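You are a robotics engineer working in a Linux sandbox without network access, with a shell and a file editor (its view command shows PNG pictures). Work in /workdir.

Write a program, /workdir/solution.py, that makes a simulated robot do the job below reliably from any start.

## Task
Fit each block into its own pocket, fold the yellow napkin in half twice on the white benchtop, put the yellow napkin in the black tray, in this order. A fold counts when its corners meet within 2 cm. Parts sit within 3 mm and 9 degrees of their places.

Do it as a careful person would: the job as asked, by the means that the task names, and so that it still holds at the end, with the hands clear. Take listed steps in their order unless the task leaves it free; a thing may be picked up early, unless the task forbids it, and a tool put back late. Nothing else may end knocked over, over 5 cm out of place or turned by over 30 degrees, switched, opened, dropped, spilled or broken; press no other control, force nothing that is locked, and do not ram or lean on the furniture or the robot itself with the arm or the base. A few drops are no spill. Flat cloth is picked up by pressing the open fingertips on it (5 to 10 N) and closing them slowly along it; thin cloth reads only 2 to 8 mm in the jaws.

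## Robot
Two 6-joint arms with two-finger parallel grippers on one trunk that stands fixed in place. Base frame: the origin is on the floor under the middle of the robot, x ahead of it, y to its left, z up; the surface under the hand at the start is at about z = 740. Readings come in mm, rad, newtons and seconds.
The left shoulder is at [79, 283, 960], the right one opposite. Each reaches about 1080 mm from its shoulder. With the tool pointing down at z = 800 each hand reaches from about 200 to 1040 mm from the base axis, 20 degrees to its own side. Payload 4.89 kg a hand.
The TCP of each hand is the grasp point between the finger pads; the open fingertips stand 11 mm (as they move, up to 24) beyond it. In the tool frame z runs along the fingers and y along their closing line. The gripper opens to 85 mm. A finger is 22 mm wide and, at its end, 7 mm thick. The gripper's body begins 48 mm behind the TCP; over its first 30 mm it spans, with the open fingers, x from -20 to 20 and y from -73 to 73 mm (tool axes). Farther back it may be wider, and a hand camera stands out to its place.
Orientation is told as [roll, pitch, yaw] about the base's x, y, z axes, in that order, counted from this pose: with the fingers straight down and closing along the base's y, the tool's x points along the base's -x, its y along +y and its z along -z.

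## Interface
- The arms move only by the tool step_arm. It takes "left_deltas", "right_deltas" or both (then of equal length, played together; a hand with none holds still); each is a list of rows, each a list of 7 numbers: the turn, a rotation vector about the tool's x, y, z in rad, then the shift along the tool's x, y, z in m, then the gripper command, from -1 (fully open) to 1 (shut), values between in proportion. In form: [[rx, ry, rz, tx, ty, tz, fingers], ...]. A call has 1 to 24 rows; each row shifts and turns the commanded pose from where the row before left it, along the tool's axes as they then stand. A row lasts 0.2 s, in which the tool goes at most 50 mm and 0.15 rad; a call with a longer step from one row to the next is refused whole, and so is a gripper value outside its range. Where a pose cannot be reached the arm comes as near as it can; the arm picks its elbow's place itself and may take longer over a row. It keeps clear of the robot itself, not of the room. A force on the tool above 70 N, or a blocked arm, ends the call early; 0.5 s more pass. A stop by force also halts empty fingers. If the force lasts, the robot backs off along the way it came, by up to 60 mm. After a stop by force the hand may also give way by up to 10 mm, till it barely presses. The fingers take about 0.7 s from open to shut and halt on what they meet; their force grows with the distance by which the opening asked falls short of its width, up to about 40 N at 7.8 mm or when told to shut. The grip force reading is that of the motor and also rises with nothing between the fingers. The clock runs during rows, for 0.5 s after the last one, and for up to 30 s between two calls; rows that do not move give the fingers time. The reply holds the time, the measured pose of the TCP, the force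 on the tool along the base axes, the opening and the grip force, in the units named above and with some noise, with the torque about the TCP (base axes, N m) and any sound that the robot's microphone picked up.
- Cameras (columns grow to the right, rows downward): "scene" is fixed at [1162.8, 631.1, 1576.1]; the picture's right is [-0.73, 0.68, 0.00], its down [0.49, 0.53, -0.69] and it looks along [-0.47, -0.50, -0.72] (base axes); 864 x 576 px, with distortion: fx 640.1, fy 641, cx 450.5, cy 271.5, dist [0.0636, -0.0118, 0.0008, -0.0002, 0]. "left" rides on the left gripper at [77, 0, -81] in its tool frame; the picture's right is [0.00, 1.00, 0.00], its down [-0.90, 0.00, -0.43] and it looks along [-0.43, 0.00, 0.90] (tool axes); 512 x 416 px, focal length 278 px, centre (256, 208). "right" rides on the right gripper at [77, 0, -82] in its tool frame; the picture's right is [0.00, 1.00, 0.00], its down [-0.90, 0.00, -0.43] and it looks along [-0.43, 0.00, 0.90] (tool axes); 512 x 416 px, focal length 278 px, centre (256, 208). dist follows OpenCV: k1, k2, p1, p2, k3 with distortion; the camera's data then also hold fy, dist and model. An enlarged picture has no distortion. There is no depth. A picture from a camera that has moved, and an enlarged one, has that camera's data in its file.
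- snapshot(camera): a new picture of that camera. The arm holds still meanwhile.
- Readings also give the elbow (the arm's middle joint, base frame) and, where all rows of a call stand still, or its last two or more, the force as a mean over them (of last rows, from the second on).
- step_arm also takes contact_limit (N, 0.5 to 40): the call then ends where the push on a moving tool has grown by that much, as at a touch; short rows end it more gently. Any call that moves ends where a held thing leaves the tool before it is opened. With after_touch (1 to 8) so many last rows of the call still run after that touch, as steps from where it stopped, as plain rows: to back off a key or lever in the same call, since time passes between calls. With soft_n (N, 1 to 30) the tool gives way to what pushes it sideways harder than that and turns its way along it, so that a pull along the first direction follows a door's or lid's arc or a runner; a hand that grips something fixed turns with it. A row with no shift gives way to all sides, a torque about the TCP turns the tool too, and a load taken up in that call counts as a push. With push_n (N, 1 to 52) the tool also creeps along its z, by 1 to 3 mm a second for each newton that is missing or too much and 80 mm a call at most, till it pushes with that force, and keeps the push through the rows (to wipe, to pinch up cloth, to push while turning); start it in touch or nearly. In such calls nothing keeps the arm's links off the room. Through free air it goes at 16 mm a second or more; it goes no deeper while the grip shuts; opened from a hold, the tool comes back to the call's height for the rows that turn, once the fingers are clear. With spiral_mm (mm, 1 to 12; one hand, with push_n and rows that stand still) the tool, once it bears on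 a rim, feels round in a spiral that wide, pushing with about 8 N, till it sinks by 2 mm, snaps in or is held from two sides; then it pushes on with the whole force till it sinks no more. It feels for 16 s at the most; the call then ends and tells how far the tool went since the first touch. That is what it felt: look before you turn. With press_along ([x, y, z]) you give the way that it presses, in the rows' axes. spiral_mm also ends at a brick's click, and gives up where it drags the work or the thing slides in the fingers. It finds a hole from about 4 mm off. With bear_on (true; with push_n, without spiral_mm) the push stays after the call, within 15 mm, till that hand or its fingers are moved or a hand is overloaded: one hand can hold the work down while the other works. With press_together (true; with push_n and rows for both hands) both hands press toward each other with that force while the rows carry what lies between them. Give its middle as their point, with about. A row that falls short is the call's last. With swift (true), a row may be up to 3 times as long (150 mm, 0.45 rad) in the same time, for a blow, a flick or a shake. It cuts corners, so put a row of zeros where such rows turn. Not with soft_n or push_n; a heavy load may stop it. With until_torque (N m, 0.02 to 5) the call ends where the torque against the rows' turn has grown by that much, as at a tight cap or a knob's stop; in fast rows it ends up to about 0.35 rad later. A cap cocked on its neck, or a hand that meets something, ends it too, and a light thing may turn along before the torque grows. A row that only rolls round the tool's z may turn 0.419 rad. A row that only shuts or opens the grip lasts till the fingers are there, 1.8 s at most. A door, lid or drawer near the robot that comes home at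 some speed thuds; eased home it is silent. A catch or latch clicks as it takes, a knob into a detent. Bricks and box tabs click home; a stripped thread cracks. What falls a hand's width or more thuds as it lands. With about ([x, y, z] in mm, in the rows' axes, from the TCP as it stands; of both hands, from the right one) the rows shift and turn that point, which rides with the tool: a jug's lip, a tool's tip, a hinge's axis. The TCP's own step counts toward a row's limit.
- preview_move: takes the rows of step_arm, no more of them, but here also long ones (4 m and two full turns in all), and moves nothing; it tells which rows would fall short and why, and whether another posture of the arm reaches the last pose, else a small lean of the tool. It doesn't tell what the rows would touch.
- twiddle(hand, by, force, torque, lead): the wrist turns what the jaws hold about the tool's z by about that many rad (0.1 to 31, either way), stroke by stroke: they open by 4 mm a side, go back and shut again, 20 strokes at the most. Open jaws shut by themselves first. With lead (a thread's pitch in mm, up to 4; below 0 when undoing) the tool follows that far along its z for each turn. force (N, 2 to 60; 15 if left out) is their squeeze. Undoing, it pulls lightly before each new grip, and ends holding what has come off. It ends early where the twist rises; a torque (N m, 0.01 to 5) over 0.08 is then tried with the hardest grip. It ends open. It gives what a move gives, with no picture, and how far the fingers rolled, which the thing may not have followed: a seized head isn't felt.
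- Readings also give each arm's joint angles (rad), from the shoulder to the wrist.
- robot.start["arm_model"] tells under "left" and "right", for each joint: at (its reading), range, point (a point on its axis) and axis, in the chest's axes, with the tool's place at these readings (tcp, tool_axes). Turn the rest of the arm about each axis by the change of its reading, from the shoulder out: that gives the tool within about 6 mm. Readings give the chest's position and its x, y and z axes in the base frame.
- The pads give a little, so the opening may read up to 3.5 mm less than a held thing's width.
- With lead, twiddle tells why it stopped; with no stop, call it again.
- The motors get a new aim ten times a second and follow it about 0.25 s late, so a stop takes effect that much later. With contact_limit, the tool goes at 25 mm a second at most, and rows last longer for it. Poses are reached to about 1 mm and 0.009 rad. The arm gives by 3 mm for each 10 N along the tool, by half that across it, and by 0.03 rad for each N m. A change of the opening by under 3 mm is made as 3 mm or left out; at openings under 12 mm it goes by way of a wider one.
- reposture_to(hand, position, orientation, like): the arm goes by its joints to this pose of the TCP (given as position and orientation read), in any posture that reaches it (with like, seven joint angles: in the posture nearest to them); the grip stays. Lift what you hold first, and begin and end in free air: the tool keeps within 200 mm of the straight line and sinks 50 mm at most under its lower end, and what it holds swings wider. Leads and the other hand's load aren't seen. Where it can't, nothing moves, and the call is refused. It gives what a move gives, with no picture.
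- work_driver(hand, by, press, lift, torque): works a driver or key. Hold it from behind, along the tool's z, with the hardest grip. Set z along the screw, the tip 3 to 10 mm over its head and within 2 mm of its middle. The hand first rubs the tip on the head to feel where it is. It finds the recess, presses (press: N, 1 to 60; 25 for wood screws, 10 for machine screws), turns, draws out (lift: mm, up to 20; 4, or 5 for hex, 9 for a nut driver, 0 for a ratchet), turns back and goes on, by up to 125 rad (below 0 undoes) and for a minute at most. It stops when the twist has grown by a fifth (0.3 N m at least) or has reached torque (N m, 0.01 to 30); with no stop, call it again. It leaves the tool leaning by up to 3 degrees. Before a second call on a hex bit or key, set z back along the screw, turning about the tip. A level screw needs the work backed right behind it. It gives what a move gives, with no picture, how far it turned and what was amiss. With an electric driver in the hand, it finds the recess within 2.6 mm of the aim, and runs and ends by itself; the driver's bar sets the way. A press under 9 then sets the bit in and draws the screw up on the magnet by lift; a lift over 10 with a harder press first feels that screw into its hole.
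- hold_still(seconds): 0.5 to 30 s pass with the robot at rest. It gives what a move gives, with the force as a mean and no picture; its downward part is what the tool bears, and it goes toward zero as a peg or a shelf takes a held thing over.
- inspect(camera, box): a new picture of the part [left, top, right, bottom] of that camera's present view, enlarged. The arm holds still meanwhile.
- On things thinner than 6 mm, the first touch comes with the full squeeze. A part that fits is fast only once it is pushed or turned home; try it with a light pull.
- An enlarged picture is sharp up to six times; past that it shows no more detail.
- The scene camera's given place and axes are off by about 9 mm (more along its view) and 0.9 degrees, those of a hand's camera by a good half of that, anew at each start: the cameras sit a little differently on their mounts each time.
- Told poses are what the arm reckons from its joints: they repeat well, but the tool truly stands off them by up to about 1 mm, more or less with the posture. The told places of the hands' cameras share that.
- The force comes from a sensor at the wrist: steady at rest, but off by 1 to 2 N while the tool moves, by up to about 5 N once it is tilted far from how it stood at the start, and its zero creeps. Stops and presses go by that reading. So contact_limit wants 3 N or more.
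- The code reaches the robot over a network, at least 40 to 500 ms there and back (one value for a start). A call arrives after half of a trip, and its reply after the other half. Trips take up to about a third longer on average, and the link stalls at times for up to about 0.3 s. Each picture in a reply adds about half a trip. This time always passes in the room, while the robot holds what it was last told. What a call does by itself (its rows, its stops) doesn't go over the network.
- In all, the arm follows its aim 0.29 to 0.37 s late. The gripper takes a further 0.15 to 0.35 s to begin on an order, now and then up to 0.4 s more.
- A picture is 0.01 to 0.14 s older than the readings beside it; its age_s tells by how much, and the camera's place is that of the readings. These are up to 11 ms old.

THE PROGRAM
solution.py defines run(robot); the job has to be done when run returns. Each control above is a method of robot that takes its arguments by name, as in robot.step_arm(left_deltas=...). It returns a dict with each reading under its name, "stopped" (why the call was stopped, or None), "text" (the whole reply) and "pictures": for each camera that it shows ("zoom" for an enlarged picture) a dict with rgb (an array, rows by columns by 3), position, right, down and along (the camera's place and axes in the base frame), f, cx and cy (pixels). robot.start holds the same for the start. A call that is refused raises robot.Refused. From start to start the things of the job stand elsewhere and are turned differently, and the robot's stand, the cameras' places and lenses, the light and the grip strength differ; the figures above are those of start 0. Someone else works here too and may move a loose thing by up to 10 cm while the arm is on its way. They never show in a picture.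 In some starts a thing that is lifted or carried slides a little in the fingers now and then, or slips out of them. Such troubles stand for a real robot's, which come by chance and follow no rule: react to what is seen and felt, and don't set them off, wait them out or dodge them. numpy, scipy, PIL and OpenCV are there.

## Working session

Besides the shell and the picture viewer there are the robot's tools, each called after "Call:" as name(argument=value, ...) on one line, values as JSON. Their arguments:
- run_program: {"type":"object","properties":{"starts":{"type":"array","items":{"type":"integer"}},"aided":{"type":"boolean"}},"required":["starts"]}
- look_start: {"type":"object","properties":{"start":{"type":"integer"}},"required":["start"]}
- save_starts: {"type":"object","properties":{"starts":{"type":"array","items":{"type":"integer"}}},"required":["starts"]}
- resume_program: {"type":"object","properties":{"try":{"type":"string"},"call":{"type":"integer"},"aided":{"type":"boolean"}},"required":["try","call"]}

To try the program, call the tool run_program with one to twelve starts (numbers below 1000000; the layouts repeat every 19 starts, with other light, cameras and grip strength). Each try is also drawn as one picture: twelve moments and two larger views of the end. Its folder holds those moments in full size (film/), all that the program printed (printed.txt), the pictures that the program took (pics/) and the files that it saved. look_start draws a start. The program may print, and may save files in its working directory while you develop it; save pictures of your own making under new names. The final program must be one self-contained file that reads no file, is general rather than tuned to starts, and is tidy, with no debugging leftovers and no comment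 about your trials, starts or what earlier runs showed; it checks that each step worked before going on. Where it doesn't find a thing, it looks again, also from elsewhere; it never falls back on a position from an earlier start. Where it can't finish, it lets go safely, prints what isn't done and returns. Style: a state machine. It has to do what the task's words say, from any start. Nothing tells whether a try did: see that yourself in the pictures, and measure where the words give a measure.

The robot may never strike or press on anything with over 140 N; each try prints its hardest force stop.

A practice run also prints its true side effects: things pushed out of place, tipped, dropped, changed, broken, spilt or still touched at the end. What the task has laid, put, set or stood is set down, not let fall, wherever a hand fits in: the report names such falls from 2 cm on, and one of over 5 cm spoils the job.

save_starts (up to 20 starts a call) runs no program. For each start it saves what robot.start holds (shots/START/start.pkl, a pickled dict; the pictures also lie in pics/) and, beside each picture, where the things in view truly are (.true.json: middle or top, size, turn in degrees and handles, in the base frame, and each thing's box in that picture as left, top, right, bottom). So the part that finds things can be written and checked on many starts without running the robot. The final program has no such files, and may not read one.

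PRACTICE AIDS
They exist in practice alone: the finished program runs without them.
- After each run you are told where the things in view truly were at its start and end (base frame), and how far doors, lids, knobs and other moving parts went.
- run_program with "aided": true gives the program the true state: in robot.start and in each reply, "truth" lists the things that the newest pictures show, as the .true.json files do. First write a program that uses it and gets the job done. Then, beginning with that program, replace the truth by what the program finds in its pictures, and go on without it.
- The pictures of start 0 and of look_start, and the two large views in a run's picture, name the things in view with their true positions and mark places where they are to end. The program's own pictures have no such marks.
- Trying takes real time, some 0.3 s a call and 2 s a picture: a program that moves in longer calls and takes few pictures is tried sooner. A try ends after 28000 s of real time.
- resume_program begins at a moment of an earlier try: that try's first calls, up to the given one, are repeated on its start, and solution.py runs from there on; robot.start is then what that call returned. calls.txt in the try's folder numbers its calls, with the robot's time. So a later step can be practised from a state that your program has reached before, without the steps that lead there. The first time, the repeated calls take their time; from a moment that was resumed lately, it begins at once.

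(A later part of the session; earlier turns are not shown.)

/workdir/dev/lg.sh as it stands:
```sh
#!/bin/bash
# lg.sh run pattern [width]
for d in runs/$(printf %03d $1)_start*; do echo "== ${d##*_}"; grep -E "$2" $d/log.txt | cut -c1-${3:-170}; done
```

Call:
run_program(starts=[57,58,59,61,62,63,65,67,69,70,71,73], aided=true)

```text
start 57: the program ran to its end; ended at 1288 s after 567 calls; force stops 0; side effects: none; picture: runs/075_start57/film.png
truly, at the start (base frame, mm): block board middle [870.0, 206.0, 750.0], turned -166.0 degrees; square block middle [629.0, 130.0, 761.0], turned -89.0 degrees; round block middle [719.0, 278.0, 761.0], turned -158.0 degrees; hexagonal block middle [887.0, 413.0, 761.0], turned 33.0 degrees; triangular block middle [674.0, 456.0, 761.0], turned -155.0 degrees; oblong block middle [701.0, 374.0, 761.0], turned 34.0 degrees; half-round block middle [745.0, 428.0, 761.0], turned -150.0 degrees; pentagonal block middle [680.0, 546.0, 761.0], turned 10.0 degrees; oval block middle [622.0, 239.0, 761.0], turned -18.0 degrees; trapezoid block middle [799.0, 361.0, 761.0], turned -156.0 degrees; yellow napkin middle [798.0, -49.0, 760.0], its own corners [[791.0, 41.0, 741.0], [737.0, -65.0, 741.0], [842.0, -188.0, 741.0], [879.0, 5.0, 741.0]], 28% lying open; white benchtop top [925.0, 0.0, 740.0], turned -90.0 degrees; kit tray top [770.0, -335.0, 744.0], turned -90.0 degrees; black tray middle [770.0, -335.0, 755.0], turned -90.0 degrees
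truly, at the end (base frame, mm): block board middle [870.0, 206.0, 750.0], turned -166.0 degrees; square block middle [938.0, 165.0, 768.0], turned -76.0 degrees; round block middle [883.0, 152.0, 768.0], turned -155.0 degrees; hexagonal block middle [828.0, 139.0, 768.0], turned 13.0 degrees; triangular block middle [925.0, 213.0, 768.0], turned -167.0 degrees; oblong block middle [869.0, 206.0, 768.0], turned 14.0 degrees; half-round block middle [816.0, 192.0, 768.0], turned -166.0 degrees; pentagonal block middle [912.0, 275.0, 768.0], turned -23.0 degrees; oval block middle [857.0, 260.0, 768.0], turned 14.0 degrees; trapezoid block middle [803.0, 247.0, 768.0], turned -167.0 degrees; yellow napkin middle [754.0, -73.0, 742.0], its own corners [[600.0, 95.0, 741.0], [600.0, -240.0, 741.0], [858.0, -237.0, 744.0], [880.0, 80.0, 744.0]], 81% lying open; white benchtop top [925.0, 0.0, 740.0], turned -90.0 degrees; kit tray top [771.0, -378.0, 744.0], turned -90.0 degrees

start 58: the program ran to its end; ended at 1076 s after 515 calls; force stops 0; side effects: none; picture: runs/075_start58/film.png
truly, at the start (base frame, mm): block board middle [864.0, 245.0, 750.0], turned 150.0 degrees; square block middle [513.0, 512.0, 761.0], turned -123.0 degrees; round block middle [768.0, 477.0, 761.0], turned 74.0 degrees; hexagonal block middle [724.0, 398.0, 761.0], turned -35.0 degrees; triangular block middle [542.0, 155.0, 761.0], turned -19.0 degrees; oblong block middle [615.0, 276.0, 761.0], turned -135.0 degrees; half-round block middle [545.0, 348.0, 761.0], turned 119.0 degrees; pentagonal block middle [482.0, -8.0, 761.0], turned 23.0 degrees; oval block middle [661.0, 328.0, 761.0], turned -12.0 degrees; trapezoid block middle [610.0, 212.0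, 761.0], turned 25.0 degrees; yellow napkin middle [746.0, -53.0, 762.0], its own corners [[690.0, 20.0, 741.0], [682.0, -73.0, 741.0], [812.0, -150.0, 744.0], [762.0, 49.0, 743.0]], 26% lying open; white benchtop top [775.0, -50.0, 740.0], turned -90.0 degrees; kit tray top [620.0, -385.0, 744.0], turned -90.0 degrees; black tray middle [620.0, -385.0, 755.0], turned -90.0 degrees
truly, at the end (base frame, mm): block board middle [864.0, 245.0, 750.0], turned 150.0 degrees; square block middle [884.0, 169.0, 768.0], turned -121.0 degrees; round block middle [836.0, 197.0, 768.0], turned 66.0 degrees; hexagonal block middle [788.0, 225.0, 768.0], turned -30.0 degrees; triangular block middle [910.0, 222.0, 768.0], turned 30.0 degrees; oblong block middle [864.0, 245.0, 768.0], turned 150.0 degrees; half-round block middle [815.0, 272.0, 768.0], turned 149.0 degrees; pentagonal block middle [941.0, 267.0, 768.0], turned 6.0 degrees; oval block middle [892.0, 294.0, 768.0], turned -31.0 degrees; trapezoid block middle [844.0, 322.0, 768.0], turned 150.0 degrees; yellow napkin middle [602.0, -19.0, 743.0], its own corners [[756.0, 146.0, 741.0], [487.0, 136.0, 742.0], [480.0, -140.0, 760.0], [748.0, -119.0, 742.0]], 72% lying open; white benchtop top [775.0, -50.0, 740.0], turned -90.0 degrees; kit tray top [620.0, -385.0, 744.0], turned -90.0 degrees; black tray middle [620.0, -385.0, 755.0], turned -90.0 degrees

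start 59: the program ran to its end; ended at 1550 s after 682 calls; force stops 0; side effects: none; picture: runs/075_start59/film.png
truly, at the start (base frame, mm): block board middle [846.0, 208.0, 750.0], turned -165.0 degrees; square block middle [832.0, 399.0, 761.0], turned -2.0 degrees; round block middle [560.0, 447.0, 761.0], turned -152.0 degrees; hexagonal block middle [549.0, 139.0, 761.0], turned 85.0 degrees; triangular block middle [677.0, 345.0, 761.0], turned 4.0 degrees; oblong block middle [626.0, 516.0, 761.0], turned -125.0 degrees; half-round block middle [588.0, 379.0, 761.0], turned -125.0 degrees; pentagonal block middle [608.0, 211.0, 761.0], turned 103.0 degrees; oval block middle [513.0, 362.0, 761.0], turned 78.0 degrees; trapezoid block middle [698.0, 189.0, 761.0], turned -170.0 degrees; yellow napkin middle [688.0, -66.0, 768.0], its own corners [[660.0, 22.0, 741.0], [641.0, -83.0, 741.0], [758.0, -187.0, 741.0], [752.0, 15.0, 741.0]], 28% lying open; white benchtop top [825.0, 0.0, 740.0], turned -90.0 degrees; kit tray top [670.0, -335.0, 744.0], turned -90.0 degrees; black tray middle [670.0, -335.0, 755.0], turned -90.0 degrees
truly, at the end (base frame, mm): block board middle [840.0, 213.0, 750.0], turned -167.0 degrees; square block middle [907.0, 170.0, 768.0], turned 12.0 degrees; round block middle [852.0, 158.0, 768.0], turned -147.0 degrees; hexagonal block middle [797.0, 146.0, 768.0], turned 73.0 degrees; triangular block middle [898.0, 227.0, 768.0], turned -47.0 degrees; oblong block middle [839.0, 212.0, 768.0], turned -168.0 degrees; half-round block middle [785.0, 200.0, 768.0], turned -168.0 degrees; pentagonal block middle [881.0, 278.0, 768.0], turned 120.0 degrees; oval block middle [827.0, 267.0, 768.0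], turned 14.0 degrees; trapezoid block middle [772.0, 255.0, 768.0], turned -167.0 degrees; yellow napkin middle [664.0, -326.0, 747.0], its own corners [[580.0, -254.0, 749.0], [587.0, -246.0, 746.0], [594.0, -246.0, 745.0], [596.0, -253.0, 758.0]], 27% lying open; white benchtop top [825.0, 0.0, 740.0], turned -90.0 degrees; kit tray top [672.0, -329.0, 744.0], turned -90.0 degrees

start 61: the program ran to its end; ended at 1483 s after 578 calls; force stops 0; side effects: none; picture: runs/075_start61/film.png
truly, at the start (base frame, mm): block board middle [885.0, 152.0, 750.0], turned -3.0 degrees; square block middle [447.0, 497.0, 761.0], turned -104.0 degrees; round block middle [523.0, 419.0, 761.0], turned 0.0 degrees; hexagonal block middle [591.0, 267.0, 761.0], turned -29.0 degrees; triangular block middle [584.0, 531.0, 761.0], turned -5.0 degrees; oblong block middle [477.0, 290.0, 761.0], turned 12.0 degrees; half-round block middle [711.0, 532.0, 761.0], turned 24.0 degrees; pentagonal block middle [600.0, 349.0, 761.0], turned 58.0 degrees; oval block middle [708.0, 187.0, 761.0], turned 150.0 degrees; trapezoid block middle [558.0, 119.0, 761.0], turned 28.0 degrees; yellow napkin middle [646.0, -67.0, 763.0], its own corners [[631.0, 17.0, 741.0], [584.0, -82.0, 741.0], [711.0, -192.0, 741.0], [712.0, -4.0, 741.0]], 30% lying open; white benchtop top [775.0, 0.0, 740.0], turned -90.0 degrees; kit tray top [620.0, -335.0, 744.0], turned -90.0 degrees; black tray middle [620.0, -335.0, 755.0], turned -90.0 degrees
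truly, at the end (base frame, mm): block board middle [885.0, 152.0, 750.0], turned -3.0 degrees; square block middle [831.0, 210.0, 768.0], turned -93.0 degrees; round block middle [887.0, 208.0, 768.0], turned 1.0 degrees; hexagonal block middle [944.0, 204.0, 768.0], turned -3.0 degrees; triangular block middle [829.0, 160.0, 768.0], turned -3.0 degrees; oblong block middle [884.0, 152.0, 768.0], turned -3.0 degrees; half-round block middle [941.0, 150.0, 768.0], turned -3.0 degrees; pentagonal block middle [825.0, 100.0, 768.0], turned 68.0 degrees; oval block middle [882.0, 96.0, 768.0], turned 177.0 degrees; trapezoid block middle [938.0, 93.0, 768.0], turned -3.0 degrees; yellow napkin middle [613.0, -332.0, 747.0], its own corners [[541.0, -259.0, 751.0], [534.0, -258.0, 751.0], [533.0, -250.0, 745.0], [544.0, -246.0, 745.0]], 27% lying open; white benchtop top [775.0, 0.0, 740.0], turned -90.0 degrees; kit tray top [620.0, -333.0, 744.0], turned -90.0 degrees; black tray middle [620.0, -333.0, 755.0], turned -90.0 degrees

start 62: the program ran to its end; ended at 1397 s after 656 calls; force stops 12, the hardest at 70 N; side effects: none; picture: runs/075_start62/film.png
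truly, at the start (base frame, mm): block board middle [712.0, 170.0, 750.0], turned 179.0 degrees; square block middle [273.0, 109.0, 761.0], turned 13.0 degrees; round block middle [459.0, 83.0, 761.0], turned 120.0 degrees; hexagonal block middle [398.0, 334.0, 761.0], turned 124.0 degrees; triangular block middle [338.0, 54.0, 761.0], turned -58.0 degrees; oblong block middle [328.0, -7.0, 761.0], turned -22.0 degrees; half-round block middle [262.0, 196.0, 761.0], turned 167.0 degrees; pentagonal block middle [383.0, 488.0, 761.0], turned -90.0 degrees; oval block middle [334.0, 259.0, 761.0], turned 21.0 degrees; trapezoid block middle [329.0, 120.0, 761.0], turned 78.0 degrees; yellow napkin middle [517.0, -167.0, 762.0], its own corners [[509.0, -72.0, 741.0], [464.0, -155.0, 741.0], [586.0, -299.0, 741.0], [590.0, -95.0, 742.0]], 28% lying open; white benchtop top [575.0, -100.0, 740.0], turned -90.0 degrees; kit tray top [420.0, -435.0, 744.0], turned -90.0 degrees; black tray middle [420.0, -435.0, 755.0], turned -90.0 degrees
truly, at the end (base frame, mm): block board middle [710.0, 161.0, 750.0], turned 179.0 degrees; square block middle [764.0, 104.0, 768.0], turned -1.0 degrees; round block middle [709.0, 105.0, 768.0], turned 134.0 degrees; hexagonal block middle [653.0, 105.0, 768.0], turned 119.0 degrees; triangular block middle [770.0, 162.0, 768.0], turned -61.0 degrees; oblong block middle [710.0, 160.0, 768.0], turned -1.0 degrees; half-round block middle [654.0, 161.0, 768.0], turned 179.0 degrees; pentagonal block middle [768.0, 215.0, 768.0], turned -109.0 degrees; oval block middle [710.0, 217.0, 768.0], turned -1.0 degrees; trapezoid block middle [654.0, 218.0, 768.0], turned 179.0 degrees; yellow napkin middle [430.0, 13.0, 742.0], its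 own corners [[267.0, -144.0, 741.0], [275.0, 180.0, 748.0], [571.0, 177.0, 741.0], [587.0, -157.0, 741.0]], 92% lying open; white benchtop top [575.0, -100.0, 740.0], turned -90.0 degrees; kit tray top [420.0, -435.0, 744.0], turned -90.0 degrees; black tray middle [420.0, -435.0, 755.0], turned -90.0 degrees

start 63: the program ran to its end; ended at 1444 s after 605 calls; force stops 0; side effects: none; picture: runs/075_start63/film.png
truly, at the start (base frame, mm): block board middle [874.0, 238.0, 750.0], turned 153.0 degrees; square block middle [681.0, 95.0, 761.0], turned 101.0 degrees; round block middle [576.0, 314.0, 761.0], turned 54.0 degrees; hexagonal block middle [744.0, 427.0, 761.0], turned -94.0 degrees; triangular block middle [811.0, 394.0, 761.0], turned -6.0 degrees; oblong block middle [616.0, 377.0, 761.0], turned 123.0 degrees; half-round block middle [722.0, 285.0, 761.0], turned -67.0 degrees; pentagonal block middle [639.0, 222.0, 761.0], turned -4.0 degrees; oval block middle [712.0, 522.0, 761.0], turned 63.0 degrees; trapezoid block middle [808.0, 469.0, 761.0], turned 45.0 degrees; yellow napkin middle [824.0, -35.0, 763.0], its own corners [[783.0, 43.0, 741.0], [757.0, -54.0, 740.0], [914.0, -124.0, 741.0], [880.0, 50.0, 741.0]], 25% lying open; white benchtop top [875.0, 0.0, 740.0], turned -90.0 degrees; kit tray top [720.0, -335.0, 744.0], turned -90.0 degrees; black tray middle [720.0, -335.0, 755.0], turned -90.0 degrees
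truly, at the end (base frame, mm): block board middle [872.0, 242.0, 750.0], turned 151.0 degrees; square block middle [895.0, 167.0, 768.0], turned 61.0 degrees; round block middle [845.0, 193.0, 768.0], turned 57.0 degrees; hexagonal block middle [796.0, 221.0, 768.0], turned -89.0 degrees; triangular block middle [919.0, 220.0, 768.0], turned 31.0 degrees; oblong block middle [873.0, 242.0, 768.0], turned 151.0 degrees; half-round block middle [822.0, 269.0, 768.0], turned 151.0 degrees; pentagonal block middle [948.0, 266.0, 768.0], turned 8.0 degrees; oval block middle [899.0, 291.0, 768.0], turned -28.0 degrees; trapezoid block middle [851.0, 319.0, 768.0], turned 152.0 degrees; yellow napkin middle [664.0, -54.0, 740.0], its own corners [[818.0, -223.0, 752.0], [835.0, 105.0, 741.0], [507.0, 119.0, 733.0], [508.0, -214.0, 715.0]], 97% lying open; white benchtop top [875.0, 0.0, 740.0], turned -90.0 degrees; kit tray top [720.0, -354.0, 744.0], turned -90.0 degrees

start 65: the program ran to its end; ended at 1064 s after 578 calls; force stops 0; side effects: none; picture: runs/075_start65/film.png
truly, at the start (base frame, mm): block board middle [607.0, 133.0, 750.0], turned -93.0 degrees; square block middle [393.0, 206.0, 761.0], turned -105.0 degrees; round block middle [374.0, 33.0, 761.0], turned 29.0 degrees; hexagonal block middle [463.0, 261.0, 761.0], turned 90.0 degrees; triangular block middle [399.0, 97.0, 761.0], turned -51.0 degrees; oblong block middle [467.0, 102.0, 761.0], turned 22.0 degrees; half-round block middle [504.0, -14.0, 761.0], turned -50.0 degrees; pentagonal block middle [306.0, 191.0, 761.0], turned -150.0 degrees; oval block middle [499.0, 345.0, 761.0], turned 52.0 degrees; trapezoid block middle [554.0, 402.0, 761.0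], turned 91.0 degrees; yellow napkin middle [544.0, -230.0, 761.0], its own corners [[520.0, -143.0, 740.0], [470.0, -244.0, 741.0], [606.0, -360.0, 741.0], [575.0, -145.0, 741.0]], 28% lying open; white benchtop top [625.0, -150.0, 740.0], turned -90.0 degrees; kit tray top [470.0, -485.0, 744.0], turned -90.0 degrees; black tray middle [470.0, -485.0, 755.0], turned -90.0 degrees
truly, at the end (base frame, mm): block board middle [605.0, 135.0, 750.0], turned -92.0 degrees; hexagonal block middle [659.0, 77.0, 768.0], turned 88.0 degrees; yellow napkin middle [458.0, -165.0, 743.0], its own corners [[562.0, -323.0, 742.0], [308.0, -336.0, 741.0], [297.0, -11.0, 750.0], [539.0, -13.0, 751.0]], 85% lying open; white benchtop top [625.0, -150.0, 740.0], turned -90.0 degrees; kit tray top [451.0, -501.0, 744.0], turned -89.0 degrees; black tray middle [451.0, -501.0, 755.0], turned -89.0 degrees

start 67: the program ran to its end; ended at 1195 s after 502 calls; force stops 0; side effects: none; picture: runs/075_start67/film.png
truly, at the start (base frame, mm): block board middle [824.0, 242.0, 750.0], turned -87.0 degrees; square block middle [664.0, 375.0, 761.0], turned 156.0 degrees; round block middle [492.0, 573.0, 761.0], turned 29.0 degrees; hexagonal block middle [487.0, 333.0, 761.0], turned -152.0 degrees; triangular block middle [780.0, 567.0, 761.0], turned 123.0 degrees; oblong block middle [718.0, 408.0, 761.0], turned 75.0 degrees; half-round block middle [718.0, 486.0, 761.0], turned 162.0 degrees; pentagonal block middle [532.0, 443.0, 761.0], turned -132.0 degrees; oval block middle [697.0, 247.0, 761.0], turned -2.0 degrees; trapezoid block middle [593.0, 290.0, 761.0], turned -54.0 degrees; yellow napkin middle [607.0, 38.0, 762.0], its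 own corners [[601.0, 125.0, 741.0], [536.0, 51.0, 741.0], [648.0, -113.0, 741.0], [683.0, 112.0, 741.0]], 29% lying open; white benchtop top [775.0, 50.0, 740.0], turned -90.0 degrees; kit tray top [620.0, -285.0, 744.0], turned -90.0 degrees; black tray middle [620.0, -285.0, 755.0], turned -90.0 degrees
truly, at the end (base frame, mm): block board middle [825.0, 242.0, 750.0], turned -87.0 degrees; square block middle [878.0, 300.0, 768.0], turned -177.0 degrees; round block middle [881.0, 244.0, 768.0], turned 23.0 degrees; hexagonal block middle [884.0, 188.0, 768.0], turned -147.0 degrees; triangular block middle [819.0, 293.0, 768.0], turned 154.0 degrees; oblong block middle [825.0, 242.0, 768.0], turned 93.0 degrees; half-round block middle [829.0, 187.0, 768.0], turned -86.0 degrees; pentagonal block middle [767.0, 293.0, 768.0], turned -159.0 degrees; oval block middle [769.0, 238.0, 768.0], turned -87.0 degrees; trapezoid block middle [772.0, 183.0, 768.0], turned -87.0 degrees; yellow napkin middle [551.0, -32.0, 745.0], its own corners [[487.0, 128.0, 741.0], [486.0, 126.0, 741.0], [494.0, -196.0, 746.0], [492.0, -190.0, 749.0]], 44% lying open; white benchtop top [775.0, 50.0, 740.0], turned -90.0 degrees; kit tray top [619.0, -330.0, 744.0], turned -91.0 degrees; black tray middle [619.0, -330.0, 755.0], turned -91.0 degrees

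start 69: the program ran to its end; ended at 1403 s after 605 calls; force stops 1, the hardest at 70 N; side effects: none; picture: runs/075_start69/film.png
truly, at the start (base frame, mm): block board middle [889.0, 245.0, 750.0], turned 24.0 degrees; square block middle [697.0, 105.0, 761.0], turned 159.0 degrees; round block middle [660.0, 399.0, 761.0], turned -69.0 degrees; hexagonal block middle [582.0, 95.0, 761.0], turned 85.0 degrees; triangular block middle [609.0, 281.0, 761.0], turned -61.0 degrees; oblong block middle [511.0, -37.0, 761.0], turned -2.0 degrees; half-round block middle [740.0, 334.0, 761.0], turned -41.0 degrees; pentagonal block middle [714.0, 241.0, 761.0], turned 60.0 degrees; oval block middle [588.0, 156.0, 761.0], turned 150.0 degrees; trapezoid block middle [587.0, 365.0, 761.0], turned -20.0 degrees; yellow napkin middle [715.0, -201.0, 760.0], its own corners [[712.0, -94.0, 741.0], [649.0, -169.0, 741.0], [702.0, -327.0, 743.0], [767.0, -131.0, 741.0]], 28% lying open; white benchtop top [825.0, -150.0, 740.0], turned -90.0 degrees; kit tray top [670.0, -485.0, 744.0], turned -90.0 degrees; black tray middle [670.0, -485.0, 755.0], turned -90.0 degrees
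truly, at the end (base frame, mm): block board middle [889.0, 245.0, 750.0], turned 24.0 degrees; square block middle [814.0, 273.0, 768.0], turned 113.0 degrees; round block middle [866.0, 296.0, 768.0], turned -65.0 degrees; hexagonal block middle [917.0, 318.0, 768.0], turned 84.0 degrees; triangular block middle [842.0, 222.0, 768.0], turned -96.0 degrees; oblong block middle [888.0, 244.0, 768.0], turned 24.0 degrees; half-round block middle [939.0, 269.0, 768.0], turned 23.0 degrees; pentagonal block middle [858.0, 171.0, 768.0], turned 96.0 degrees; oval block middle [911.0, 193.0, 768.0], turned -156.0 degrees; trapezoid block middle [962.0, 216.0, 768.0], turned 24.0 degrees; yellow napkin middle [618.0, -66.0, 741.0], its own corners [[468.0, -247.0, 741.0], [790.0, -221.0, 741.0], [767.0, 108.0, 741.0], [444.0, 80.0, 725.0]], 96% lying open; white benchtop top [825.0, -150.0, 740.0], turned -90.0 degrees; kit tray top [670.0, -485.0, 744.0], turned -90.0 degrees; black tray middle [670.0, -485.0, 755.0], turned -90.0 degrees

start 70: the program ran to its end; ended at 1091 s after 497 calls; force stops 1, the hardest at 70 N; side effects: none; picture: runs/075_start70/film.png
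truly, at the start (base frame, mm): block board middle [714.0, 231.0, 750.0], turned 63.0 degrees; square block middle [428.0, 175.0, 761.0], turned 120.0 degrees; round block middle [495.0, 193.0, 761.0], turned 71.0 degrees; hexagonal block middle [515.0, 343.0, 761.0], turned -43.0 degrees; triangular block middle [568.0, 551.0, 761.0], turned 123.0 degrees; oblong block middle [461.0, 64.0, 761.0], turned -141.0 degrees; half-round block middle [735.0, 468.0, 761.0], turned -95.0 degrees; pentagonal block middle [760.0, 406.0, 761.0], turned -66.0 degrees; oval block middle [544.0, 406.0, 761.0], turned -179.0 degrees; trapezoid block middle [498.0, 131.0, 761.0], turned 22.0 degrees; yellow napkin middle [577.0, -39.0, 759.0], its own corners [[571.0, 53.0, 741.0], [516.0, -38.0, 741.0], [626.0, -182.0, 741.0], [634.0, 47.0, 741.0]], 29% lying open; white benchtop top [725.0, 0.0, 740.0], turned -90.0 degrees; kit tray top [570.0, -335.0, 744.0], turned -90.0 degrees; black tray middle [570.0, -335.0, 755.0], turned -90.0 degrees
truly, at the end (base frame, mm): block board middle [714.0, 231.0, 750.0], turned 63.0 degrees; square block middle [639.0, 206.0, 768.0], turned 153.0 degrees; round block middle [664.0, 256.0, 768.0], turned 75.0 degrees; hexagonal block middle [690.0, 307.0, 768.0], turned -57.0 degrees; triangular block middle [689.0, 175.0, 768.0], turned -177.0 degrees; oblong block middle [714.0, 231.0, 768.0], turned -117.0 degrees; half-round block middle [738.0, 282.0, 768.0], turned 63.0 degrees; pentagonal block middle [741.0, 157.0, 768.0], turned -81.0 degrees; oval block middle [764.0, 206.0, 768.0], turned -117.0 degrees; trapezoid block middle [789.0, 256.0, 768.0], turned 63.0 degrees; yellow napkin middle [528.0, -41.0, 745.0], its own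 corners [[462.0, 42.0, 743.0], [467.0, 46.0, 741.0], [475.0, 55.0, 742.0], [487.0, 53.0, 741.0]], 25% lying open; white benchtop top [725.0, 0.0, 740.0], turned -90.0 degrees; kit tray top [570.0, -366.0, 744.0], turned -90.0 degrees; black tray middle [570.0, -366.0, 755.0], turned -90.0 degrees

start 71: the program ran to its end; ended at 1195 s after 555 calls; force stops 0; side effects: none; picture: runs/075_start71/film.png
truly, at the start (base frame, mm): block board middle [858.0, 168.0, 750.0], turned -88.0 degrees; square block middle [1018.0, 222.0, 761.0], turned -111.0 degrees; round block middle [876.0, -22.0, 761.0], turned -63.0 degrees; hexagonal block middle [824.0, 342.0, 761.0], turned -179.0 degrees; triangular block middle [659.0, 202.0, 761.0], turned -172.0 degrees; oblong block middle [656.0, 345.0, 761.0], turned 115.0 degrees; half-round block middle [795.0, 38.0, 761.0], turned -142.0 degrees; pentagonal block middle [711.0, 292.0, 761.0], turned 144.0 degrees; oval block middle [664.0, 74.0, 761.0], turned -101.0 degrees; trapezoid block middle [720.0, -53.0, 761.0], turned 161.0 degrees; yellow napkin middle [835.0, -177.0, 761.0], its own corners [[791.0, -96.0, 741.0], [775.0, -188.0, 741.0], [946.0, -256.0, 741.0], [842.0, -91.0, 741.0]], 30% lying open; white benchtop top [925.0, -150.0, 740.0], turned -90.0 degrees; kit tray top [770.0, -485.0, 744.0], turned -90.0 degrees; black tray middle [770.0, -485.0, 755.0], turned -90.0 degrees
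truly, at the end (base frame, mm): block board middle [858.0, 167.0, 750.0], turned -88.0 degrees; square block middle [912.0, 225.0, 768.0], turned -88.0 degrees; round block middle [914.0, 169.0, 768.0], turned -58.0 degrees; hexagonal block middle [915.0, 114.0, 768.0], turned 152.0 degrees; triangular block middle [854.0, 219.0, 768.0], turned 152.0 degrees; oblong block middle [858.0, 168.0, 768.0], turned 92.0 degrees; half-round block middle [861.0, 111.0, 768.0], turned -88.0 degrees; pentagonal block middle [799.0, 221.0, 768.0], turned 128.0 degrees; oval block middle [802.0, 166.0, 768.0], turned -88.0 degrees; trapezoid block middle [804.0, 110.0, 768.0], turned -88.0 degrees; yellow napkin middle [655.0, -199.0, 756.0], its own corners [[697.0, -159.0, 761.0], [667.0, -110.0, 743.0], [653.0, -196.0, 741.0], [688.0, -174.0, 742.0]], 22% lying open; white benchtop top [925.0, -150.0, 740.0], turned -90.0 degrees; kit tray top [770.0, -485.0, 744.0], turned -90.0 degrees

start 73: the program ran to its end; ended at 1128 s after 538 calls; force stops 0; side effects: none; picture: runs/075_start73/film.png
truly, at the start (base frame, mm): block board middle [984.0, 212.0, 750.0], turned -167.0 degrees; square block middle [639.0, 424.0, 761.0], turned 31.0 degrees; round block middle [780.0, 490.0, 761.0], turned -23.0 degrees; hexagonal block middle [709.0, 484.0, 761.0], turned -105.0 degrees; triangular block middle [677.0, 184.0, 761.0], turned 51.0 degrees; oblong block middle [797.0, 103.0, 761.0], turned -97.0 degrees; half-round block middle [652.0, 88.0, 761.0], turned 31.0 degrees; pentagonal block middle [782.0, 328.0, 761.0], turned 129.0 degrees; oval block middle [671.0, 347.0, 761.0], turned 4.0 degrees; trapezoid block middle [696.0, 249.0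, 761.0], turned -75.0 degrees; yellow napkin middle [874.0, -107.0, 759.0], its own corners [[879.0, -15.0, 741.0], [828.0, -71.0, 741.0], [921.0, -231.0, 741.0], [940.0, -30.0, 741.0]], 30% lying open; white benchtop top [925.0, -50.0, 740.0], turned -90.0 degrees; kit tray top [770.0, -385.0, 744.0], turned -90.0 degrees; black tray middle [770.0, -385.0, 755.0], turned -90.0 degrees
truly, at the end (base frame, mm): block board middle [984.0, 212.0, 750.0], turned -167.0 degrees; square block middle [1051.0, 172.0, 768.0], turned 14.0 degrees; round block middle [997.0, 158.0, 768.0], turned -25.0 degrees; hexagonal block middle [942.0, 146.0, 768.0], turned -106.0 degrees; triangular block middle [1034.0, 228.0, 768.0], turned 73.0 degrees; oblong block middle [983.0, 213.0, 768.0], turned -167.0 degrees; half-round block middle [929.0, 198.0, 768.0], turned -166.0 degrees; pentagonal block middle [1024.0, 279.0, 768.0], turned 121.0 degrees; oval block middle [971.0, 268.0, 768.0], turned 13.0 degrees; trapezoid block middle [916.0, 254.0, 768.0], turned -167.0 degrees; yellow napkin middle [764.0, -382.0, 749.0], its own corners [[689.0, -303.0, 751.0], [698.0, -295.0, 754.0], [688.0, -300.0, 745.0], [702.0, -307.0, 750.0]], 26% lying open; white benchtop top [925.0, -50.0, 740.0], turned -90.0 degrees; kit tray top [770.0, -385.0, 744.0], turned -90.0 degrees
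```

```bash
cd /workdir; dev/lg.sh 75 'CHECK|PRINT|CRASH|TIME' 130
```

```text
== start57
[297 538s/1310] CHECK half FOLD_TWICE 9
[328 621s/1629] CHECK quarter SHAKE_OUT 138
[455 959s/2674] PRINT SMOOTH: the left hand ended 83 mm short (out of reach)
[461 979s/2691] PRINT SMOOTH: the left hand ended 79 mm short (out of reach)
[467 999s/2709] PRINT SMOOTH: the left hand ended 80 mm short (out of reach)
[473 1018s/2731] PRINT SMOOTH: the left hand ended 68 mm short (out of reach)
[479 1038s/2752] PRINT SMOOTH: the left hand ended 80 mm short (out of reach)
[485 1057s/2772] PRINT SMOOTH: the left hand ended 79 mm short (out of reach)
[491 1077s/2793] PRINT SMOOTH: the left hand ended 85 mm short (out of reach)
[515 1147s/2942] PRINT SMOOTH: the left hand ended 83 mm short (out of reach)
[521 1166s/2962] PRINT SMOOTH: the left hand ended 106 mm short (stopped in row 13 (left hand): the arm was blocked (arm near the 
[529 1187s/2983] PRINT SMOOTH: the left hand ended 81 mm short (out of reach)
[537 1210s/3007] PRINT SMOOTH: the left hand ended 77 mm short (out of reach)
[545 1231s/3026] PRINT SMOOTH: the left hand ended 81 mm short (out of reach)
[554 1253s/3050] PRINT SMOOTH: the left hand ended 77 mm short (out of reach)
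[562 1274s/3070] PRINT SMOOTH: the left hand ended 80 mm short (out of reach)
[567 1288s/3082] TIME
[567 1288s/3082] PRINT Gave up at LOOK_AT_NAPKIN: the napkin is not in the tray, folded twice.
== start58
[297 533s/1351] CHECK half FOLD_TWICE 9
[327 610s/1667] CHECK quarter SHAKE_OUT 51
[515 1075s/3081] TIME
[515 1075s/3081] PRINT Gave up at LOOK_AT_NAPKIN: the napkin is not in the tray, folded twice.
== start59
[72 115s/210] PRINT FIT_BLOCK: the left hand ended 132 mm short (stopped in row 9 (left hand): the held thing left the tool; the c
[153 279s/549] PRINT FIT_BLOCK: the hexagonal block will not go into its pocket
[262 475s/1082] PRINT SPREAD: the left hand ended 1 mm short (stopped in row 6 (left hand): the held thing left the tool; the comm
[522 1147s/3078] PRINT SMOOTH: the left hand ended 79 mm short (out of reach)
[542 1198s/3155] PRINT SMOOTH: the left hand ended 87 mm short (out of reach)
[550 1220s/3181] PRINT SMOOTH: the left hand ended 71 mm short (out of reach)
[613 1364s/3497] CHECK half FOLD_TWICE 16
[643 1454s/3746] CHECK quarter SLIDE_TO_EDGE 21
[678 1542s/3906] CHECK tray FIND_BLOCKS 18
[682 1550s/3913] PRINT Done.
== start61
[40 80s/134] PRINT TAKE_BLOCK: the left hand ended 0 mm short (stopped in row 5 (left hand): the held thing left the tool; the com
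[510 1282s/3347] CHECK half FOLD_TWICE 6
[540 1380s/3691] CHECK quarter SLIDE_TO_EDGE 19
[574 1472s/3859] CHECK tray FIND_BLOCKS 17
[578 1482s/3866] PRINT Done.
== start62
[150 276s/495] PRINT FIT_BLOCK: the square block will not go into its pocket
[656 1396s/3140] TIME
[656 1396s/3140] PRINT Gave up at LOOK_AT_NAPKIN: the napkin is not in the tray, folded twice.
== start63
[422 958s/2251] CHECK half FOLD_TWICE 3
[452 1040s/2453] CHECK quarter SHAKE_OUT 149
[464 1082s/2548] PRINT SHAKE_OUT: the right hand ended 3 mm short (stopped in row 2 (right hand): the held thing left the tool; th
[605 1442s/3194] TIME
[605 1442s/3194] PRINT Gave up at LOOK_AT_NAPKIN: the napkin is not in the tray, folded twice.
== start65
[431 898s/2552] PRINT LOOK_AT_NAPKIN: the right hand ended 75 mm short (out of reach)
[432 899s/2553] PRINT LOOK_AT_NAPKIN: the right hand ended 75 mm short (out of reach)
[433 900s/2554] PRINT LOOK_AT_NAPKIN: the right hand ended 75 mm short (out of reach)
[434 902s/2556] PRINT LOOK_AT_NAPKIN: the right hand ended 75 mm short (out of reach)
[435 903s/2557] PRINT LOOK_AT_NAPKIN: the right hand ended 75 mm short (out of reach)
[436 904s/2558] PRINT LOOK_AT_NAPKIN: the right hand ended 75 mm short (out of reach)
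[437 905s/2560] PRINT LOOK_AT_NAPKIN: the right hand ended 75 mm short (out of reach)
[438 906s/2561] PRINT LOOK_AT_NAPKIN: the right hand ended 75 mm short (out of reach)
[439 907s/2562] PRINT LOOK_AT_NAPKIN: the right hand ended 75 mm short (out of reach)
[440 908s/2563] PRINT LOOK_AT_NAPKIN: the right hand ended 75 mm short (out of reach)
[441 910s/2564] PRINT LOOK_AT_NAPKIN: the right hand ended 75 mm short (out of reach)
[442 911s/2565] PRINT LOOK_AT_NAPKIN: the right hand ended 75 mm short (out of reach)
[443 912s/2566] PRINT LOOK_AT_NAPKIN: the right hand ended 75 mm short (out of reach)
[444 913s/2568] PRINT LOOK_AT_NAPKIN: the right hand ended 75 mm short (out of reach)
[445 914s/2569] PRINT LOOK_AT_NAPKIN: the right hand ended 75 mm short (out of reach)
[446 915s/2570] PRINT LOOK_AT_NAPKIN: the right hand ended 75 mm short (out of reach)
[447 916s/2571] PRINT LOOK_AT_NAPKIN: the right hand ended 75 mm short (out of reach)
[448 918s/2572] PRINT LOOK_AT_NAPKIN: the right hand ended 75 mm short (out of reach)
[449 919s/2573] PRINT LOOK_AT_NAPKIN: the right hand ended 75 mm short (out of reach)
[450 920s/2575] PRINT LOOK_AT_NAPKIN: the right hand ended 75 mm short (out of reach)
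[451 921s/2576] PRINT LOOK_AT_NAPKIN: the right hand ended 75 mm short (out of reach)
[452 922s/2577] PRINT LOOK_AT_NAPKIN: the right hand ended 75 mm short (out of reach)
[453 923s/2578] PRINT LOOK_AT_NAPKIN: the right hand ended 75 mm short (out of reach)
[454 924s/2579] PRINT LOOK_AT_NAPKIN: the right hand ended 75 mm short (out of reach)
[455 925s/2581] PRINT LOOK_AT_NAPKIN: the right hand ended 75 mm short (out of reach)
[456 926s/2582] PRINT LOOK_AT_NAPKIN: the right hand ended 75 mm short (out of reach)
[457 928s/2583] PRINT LOOK_AT_NAPKIN: the right hand ended 75 mm short (out of reach)
[458 929s/2584] PRINT LOOK_AT_NAPKIN: the right hand ended 75 mm short (out of reach)
[459 930s/2585] PRINT LOOK_AT_NAPKIN: the right hand ended 75 mm short (out of reach)
[460 931s/2586] PRINT LOOK_AT_NAPKIN: the right hand ended 75 mm short (out of reach)
[461 932s/2587] PRINT LOOK_AT_NAPKIN: the right hand ended 75 mm short (out of reach)
[462 933s/2588] PRINT LOOK_AT_NAPKIN: the right hand ended 75 mm short (out of reach)
[463 934s/2590] PRINT LOOK_AT_NAPKIN: the right hand ended 75 mm short (out of reach)
[464 936s/2591] PRINT LOOK_AT_NAPKIN: the right hand ended 75 mm short (out of reach)
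[465 937s/2592] PRINT LOOK_AT_NAPKIN: the right hand ended 75 mm short (out of reach)
[466 938s/2593] PRINT LOOK_AT_NAPKIN: the right hand ended 75 mm short (out of reach)
[467 939s/2594] PRINT LOOK_AT_NAPKIN: the right hand ended 75 mm short (out of reach)
[468 940s/2595] PRINT LOOK_AT_NAPKIN: the right hand ended 75 mm short (out of reach)
[469 941s/2596] PRINT LOOK_AT_NAPKIN: the right hand ended 75 mm short (out of reach)
[470 942s/2597] PRINT LOOK_AT_NAPKIN: the right hand ended 75 mm short (out of reach)
[471 943s/2599] PRINT LOOK_AT_NAPKIN: the right hand ended 75 mm short (out of reach)
[472 944s/2600] PRINT LOOK_AT_NAPKIN: the right hand ended 75 mm short (out of reach)
[473 946s/2602] PRINT LOOK_AT_NAPKIN: the right hand ended 75 mm short (out of reach)
[474 947s/2603] PRINT LOOK_AT_NAPKIN: the right hand ended 75 mm short (out of reach)
[475 948s/2604] PRINT LOOK_AT_NAPKIN: the right hand ended 75 mm short (out of reach)
[476 949s/2605] PRINT LOOK_AT_NAPKIN: the right hand ended 75 mm short (out of reach)
[477 950s/2607] PRINT LOOK_AT_NAPKIN: the right hand ended 75 mm short (out of reach)
[478 951s/2608] PRINT LOOK_AT_NAPKIN: the right hand ended 75 mm short (out of reach)
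[479 952s/2609] PRINT LOOK_AT_NAPKIN: the right hand ended 75 mm short (out of reach)
[480 953s/2610] PRINT LOOK_AT_NAPKIN: the right hand ended 75 mm short (out of reach)
[481 954s/2611] PRINT LOOK_AT_NAPKIN: the right hand ended 75 mm short (out of reach)
[482 956s/2612] PRINT LOOK_AT_NAPKIN: the right hand ended 75 mm short (out of reach)
[483 957s/2613] PRINT LOOK_AT_NAPKIN: the right hand ended 75 mm short (out of reach)
[484 958s/2614] PRINT LOOK_AT_NAPKIN: the right hand ended 75 mm short (out of reach)
[485 959s/2616] PRINT LOOK_AT_NAPKIN: the right hand ended 75 mm short (out of reach)
[486 960s/2617] PRINT LOOK_AT_NAPKIN: the right hand ended 75 mm short (out of reach)
[487 961s/2618] PRINT LOOK_AT_NAPKIN: the right hand ended 75 mm short (out of reach)
[488 962s/2620] PRINT LOOK_AT_NAPKIN: the right hand ended 75 mm short (out of reach)
[489 964s/2621] PRINT LOOK_AT_NAPKIN: the right hand ended 75 mm short (out of reach)
[490 965s/2622] PRINT LOOK_AT_NAPKIN: the right hand ended 75 mm short (out of reach)
[491 966s/2623] PRINT LOOK_AT_NAPKIN: the right hand ended 75 mm short (out of reach)
[492 967s/2624] PRINT LOOK_AT_NAPKIN: the right hand ended 75 mm short (out of reach)
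[493 968s/2625] PRINT LOOK_AT_NAPKIN: the right hand ended 75 mm short (out of reach)
[494 969s/2626] PRINT LOOK_AT_NAPKIN: the right hand ended 75 mm short (out of reach)
[495 970s/2627] PRINT LOOK_AT_NAPKIN: the right hand ended 75 mm short (out of reach)
[496 971s/2628] PRINT LOOK_AT_NAPKIN: the right hand ended 75 mm short (out of reach)
[497 972s/2629] PRINT LOOK_AT_NAPKIN: the right hand ended 75 mm short (out of reach)
[498 974s/2630] PRINT LOOK_AT_NAPKIN: the right hand ended 75 mm short (out of reach)
[499 975s/2631] PRINT LOOK_AT_NAPKIN: the right hand ended 75 mm short (out of reach)
[500 976s/2632] PRINT LOOK_AT_NAPKIN: the right hand ended 75 mm short (out of reach)
[501 977s/2633] PRINT LOOK_AT_NAPKIN: the right hand ended 75 mm short (out of reach)
[502 978s/2634] PRINT LOOK_AT_NAPKIN: the right hand ended 75 mm short (out of reach)
[503 979s/2634] PRINT LOOK_AT_NAPKIN: the right hand ended 75 mm short (out of reach)
[504 980s/2635] PRINT LOOK_AT_NAPKIN: the right hand ended 75 mm short (out of reach)
[505 982s/2636] PRINT LOOK_AT_NAPKIN: the right hand ended 75 mm short (out of reach)
[506 983s/2637] PRINT LOOK_AT_NAPKIN: the right hand ended 75 mm short (out of reach)
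[507 984s/2638] PRINT LOOK_AT_NAPKIN: the right hand ended 75 mm short (out of reach)
[508 985s/2639] PRINT LOOK_AT_NAPKIN: the right hand ended 75 mm short (out of reach)
[509 986s/2640] PRINT LOOK_AT_NAPKIN: the right hand ended 75 mm short (out of reach)
[510 987s/2641] PRINT LOOK_AT_NAPKIN: the right hand ended 75 mm short (out of reach)
[511 988s/2642] PRINT LOOK_AT_NAPKIN: the right hand ended 75 mm short (out of reach)
[512 990s/2642] PRINT LOOK_AT_NAPKIN: the right hand ended 75 mm short (out of reach)
[513 991s/2643] PRINT LOOK_AT_NAPKIN: the right hand ended 75 mm short (out of reach)
[514 992s/2644] PRINT LOOK_AT_NAPKIN: the right hand ended 75 mm short (out of reach)
[515 993s/2645] PRINT LOOK_AT_NAPKIN: the right hand ended 75 mm short (out of reach)
[516 994s/2646] PRINT LOOK_AT_NAPKIN: the right hand ended 75 mm short (out of reach)
[517 995s/2647] PRINT LOOK_AT_NAPKIN: the right hand ended 75 mm short (out of reach)
[518 996s/2648] PRINT LOOK_AT_NAPKIN: the right hand ended 75 mm short (out of reach)
[519 997s/2649] PRINT LOOK_AT_NAPKIN: the right hand ended 75 mm short (out of reach)
[520 998s/2650] PRINT LOOK_AT_NAPKIN: the right hand ended 75 mm short (out of reach)
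[521 1000s/2651] PRINT LOOK_AT_NAPKIN: the right hand ended 75 mm short (out of reach)
[522 1001s/2653] PRINT LOOK_AT_NAPKIN: the right hand ended 75 mm short (out of reach)
[523 1002s/2654] PRINT LOOK_AT_NAPKIN: the right hand ended 75 mm short (out of reach)
[524 1003s/2655] PRINT LOOK_AT_NAPKIN: the right hand ended 75 mm short (out of reach)
[525 1004s/2657] PRINT LOOK_AT_NAPKIN: the right hand ended 75 mm short (out of reach)
[526 1005s/2658] PRINT LOOK_AT_NAPKIN: the right hand ended 75 mm short (out of reach)
[527 1006s/2659] PRINT LOOK_AT_NAPKIN: the right hand ended 75 mm short (out of reach)
[528 1007s/2660] PRINT LOOK_AT_NAPKIN: the right hand ended 75 mm short (out of reach)
[529 1008s/2661] PRINT LOOK_AT_NAPKIN: the right hand ended 75 mm short (out of reach)
[530 1010s/2662] PRINT LOOK_AT_NAPKIN: the right hand ended 75 mm short (out of reach)
[531 1011s/2663] PRINT LOOK_AT_NAPKIN: the right hand ended 75 mm short (out of reach)
[532 1012s/2664] PRINT LOOK_AT_NAPKIN: the right hand ended 75 mm short (out of reach)
[533 1013s/2665] PRINT LOOK_AT_NAPKIN: the right hand ended 75 mm short (out of reach)
[534 1014s/2666] PRINT LOOK_AT_NAPKIN: the right hand ended 75 mm short (out of reach)
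[535 1015s/2667] PRINT LOOK_AT_NAPKIN: the right hand ended 75 mm short (out of reach)
[536 1016s/2668] PRINT LOOK_AT_NAPKIN: the right hand ended 75 mm short (out of reach)
[537 1018s/2669] PRINT LOOK_AT_NAPKIN: the right hand ended 75 mm short (out of reach)
[538 1019s/2670] PRINT LOOK_AT_NAPKIN: the right hand ended 75 mm short (out of reach)
[539 1020s/2671] PRINT LOOK_AT_NAPKIN: the right hand ended 75 mm short (out of reach)
[540 1021s/2672] PRINT LOOK_AT_NAPKIN: the right hand ended 75 mm short (out of reach)
[541 1022s/2674] PRINT LOOK_AT_NAPKIN: the right hand ended 75 mm short (out of reach)
[542 1023s/2675] PRINT LOOK_AT_NAPKIN: the right hand ended 75 mm short (out of reach)
[543 1024s/2676] PRINT LOOK_AT_NAPKIN: the right hand ended 75 mm short (out of reach)
[544 1025s/2677] PRINT LOOK_AT_NAPKIN: the right hand ended 75 mm short (out of reach)
[545 1026s/2678] PRINT LOOK_AT_NAPKIN: the right hand ended 75 mm short (out of reach)
[546 1028s/2680] PRINT LOOK_AT_NAPKIN: the right hand ended 75 mm short (out of reach)
[547 1029s/2681] PRINT LOOK_AT_NAPKIN: the right hand ended 75 mm short (out of reach)
[548 1030s/2682] PRINT LOOK_AT_NAPKIN: the right hand ended 75 mm short (out of reach)
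[549 1031s/2683] PRINT LOOK_AT_NAPKIN: the right hand ended 75 mm short (out of reach)
[550 1032s/2684] PRINT LOOK_AT_NAPKIN: the right hand ended 75 mm short (out of reach)
[551 1033s/2685] PRINT LOOK_AT_NAPKIN: the right hand ended 75 mm short (out of reach)
[552 1034s/2686] PRINT LOOK_AT_NAPKIN: the right hand ended 75 mm short (out of reach)
[553 1035s/2687] PRINT LOOK_AT_NAPKIN: the right hand ended 75 mm short (out of reach)
[554 1037s/2688] PRINT LOOK_AT_NAPKIN: the right hand ended 75 mm short (out of reach)
[555 1038s/2689] PRINT LOOK_AT_NAPKIN: the right hand ended 75 mm short (out of reach)
[556 1039s/2690] PRINT LOOK_AT_NAPKIN: the right hand ended 75 mm short (out of reach)
[557 1040s/2691] PRINT LOOK_AT_NAPKIN: the right hand ended 75 mm short (out of reach)
[558 1041s/2692] PRINT LOOK_AT_NAPKIN: the right hand ended 75 mm short (out of reach)
[559 1042s/2693] PRINT LOOK_AT_NAPKIN: the right hand ended 75 mm short (out of reach)
[560 1043s/2694] PRINT LOOK_AT_NAPKIN: the right hand ended 75 mm short (out of reach)
[561 1044s/2695] PRINT LOOK_AT_NAPKIN: the right hand ended 75 mm short (out of reach)
[562 1046s/2696] PRINT LOOK_AT_NAPKIN: the right hand ended 75 mm short (out of reach)
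[563 1047s/2697] PRINT LOOK_AT_NAPKIN: the right hand ended 75 mm short (out of reach)
[564 1048s/2698] PRINT LOOK_AT_NAPKIN: the right hand ended 75 mm short (out of reach)
[565 1049s/2699] PRINT LOOK_AT_NAPKIN: the right hand ended 75 mm short (out of reach)
[566 1050s/2700] PRINT LOOK_AT_NAPKIN: the right hand ended 75 mm short (out of reach)
[567 1051s/2701] PRINT LOOK_AT_NAPKIN: the right hand ended 75 mm short (out of reach)
[568 1052s/2703] PRINT LOOK_AT_NAPKIN: the right hand ended 75 mm short (out of reach)
[569 1054s/2704] PRINT LOOK_AT_NAPKIN: the right hand ended 75 mm short (out of reach)
[570 1055s/2705] PRINT LOOK_AT_NAPKIN: the right hand ended 75 mm short (out of reach)
[571 1056s/2706] PRINT LOOK_AT_NAPKIN: the right hand ended 75 mm short (out of reach)
[572 1057s/2707] PRINT LOOK_AT_NAPKIN: the right hand ended 75 mm short (out of reach)
[573 1058s/2708] PRINT LOOK_AT_NAPKIN: the right hand ended 75 mm short (out of reach)
[574 1059s/2709] PRINT LOOK_AT_NAPKIN: the right hand ended 75 mm short (out of reach)
[575 1060s/2711] PRINT LOOK_AT_NAPKIN: the right hand ended 75 mm short (out of reach)
[576 1061s/2712] PRINT LOOK_AT_NAPKIN: the right hand ended 75 mm short (out of reach)
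[577 1062s/2713] PRINT LOOK_AT_NAPKIN: the right hand ended 75 mm short (out of reach)
[578 1064s/2714] PRINT LOOK_AT_NAPKIN: the right hand ended 75 mm short (out of reach)
[578 1064s/2714] PRINT Gave up at LOOK_AT_NAPKIN: the napkin is not in the tray, folded twice.
== start67
[271 566s/1376] CHECK half FOLD_TWICE 3
[301 652s/1706] CHECK quarter SHAKE_OUT 256
[481 1134s/3104] CHECK half FOLD_TWICE 7
[493 1172s/3210] PRINT FOLD_TWICE: the left jaws read 0.0 mm, which is not a good pinch of cloth
[502 1193s/3237] CHECK half SPREAD 7
[502 1193s/3237] TIME
[502 1193s/3237] PRINT Gave up at LOOK_AT_NAPKIN: the napkin is not in the tray, folded twice.
== start69
[57 101s/179] PRINT FIT_BLOCK: the left hand ended 1 mm short (stopped in row 11 (left hand): the held thing left the tool; the co
[228 420s/945] PRINT SPREAD: the left hand ended 195 mm short (stopped in row 4 (left hand): the held thing left the tool; the com
[426 924s/2358] CHECK half FOLD_TWICE 18
[456 1014s/2578] CHECK quarter SHAKE_OUT 62
[605 1402s/3329] TIME
[605 1402s/3329] PRINT Gave up at LOOK_AT_NAPKIN: the napkin is not in the tray, folded twice.
== start70
[467 1008s/2796] CHECK half FOLD_TWICE 8
[497 1089s/3048] CHECK quarter SHAKE_OUT 27
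[497 1089s/3048] TIME
[497 1089s/3048] PRINT Gave up at LOOK_AT_NAPKIN: the napkin is not in the tray, folded twice.
== start71
[410 813s/2016] CHECK half FOLD_TWICE 10
[440 904s/2446] CHECK quarter SLIDE_TO_EDGE 28
[486 1008s/2634] CHECK tray FIND_BLOCKS 32
[543 1165s/3110] PRINT SPREAD: the left hand ended 2 mm short (stopped in row 16 (right hand): the held thing left the tool; the c
[555 1194s/3200] TIME
[555 1194s/3200] PRINT Gave up at LOOK_AT_NAPKIN: the napkin is not in the tray, folded twice.
== start73
[473 962s/2489] CHECK half FOLD_TWICE 11
[503 1044s/2747] CHECK quarter SLIDE_TO_EDGE 19
[534 1120s/2930] CHECK tray FIND_BLOCKS 16
[538 1127s/2937] PRINT Done.
```

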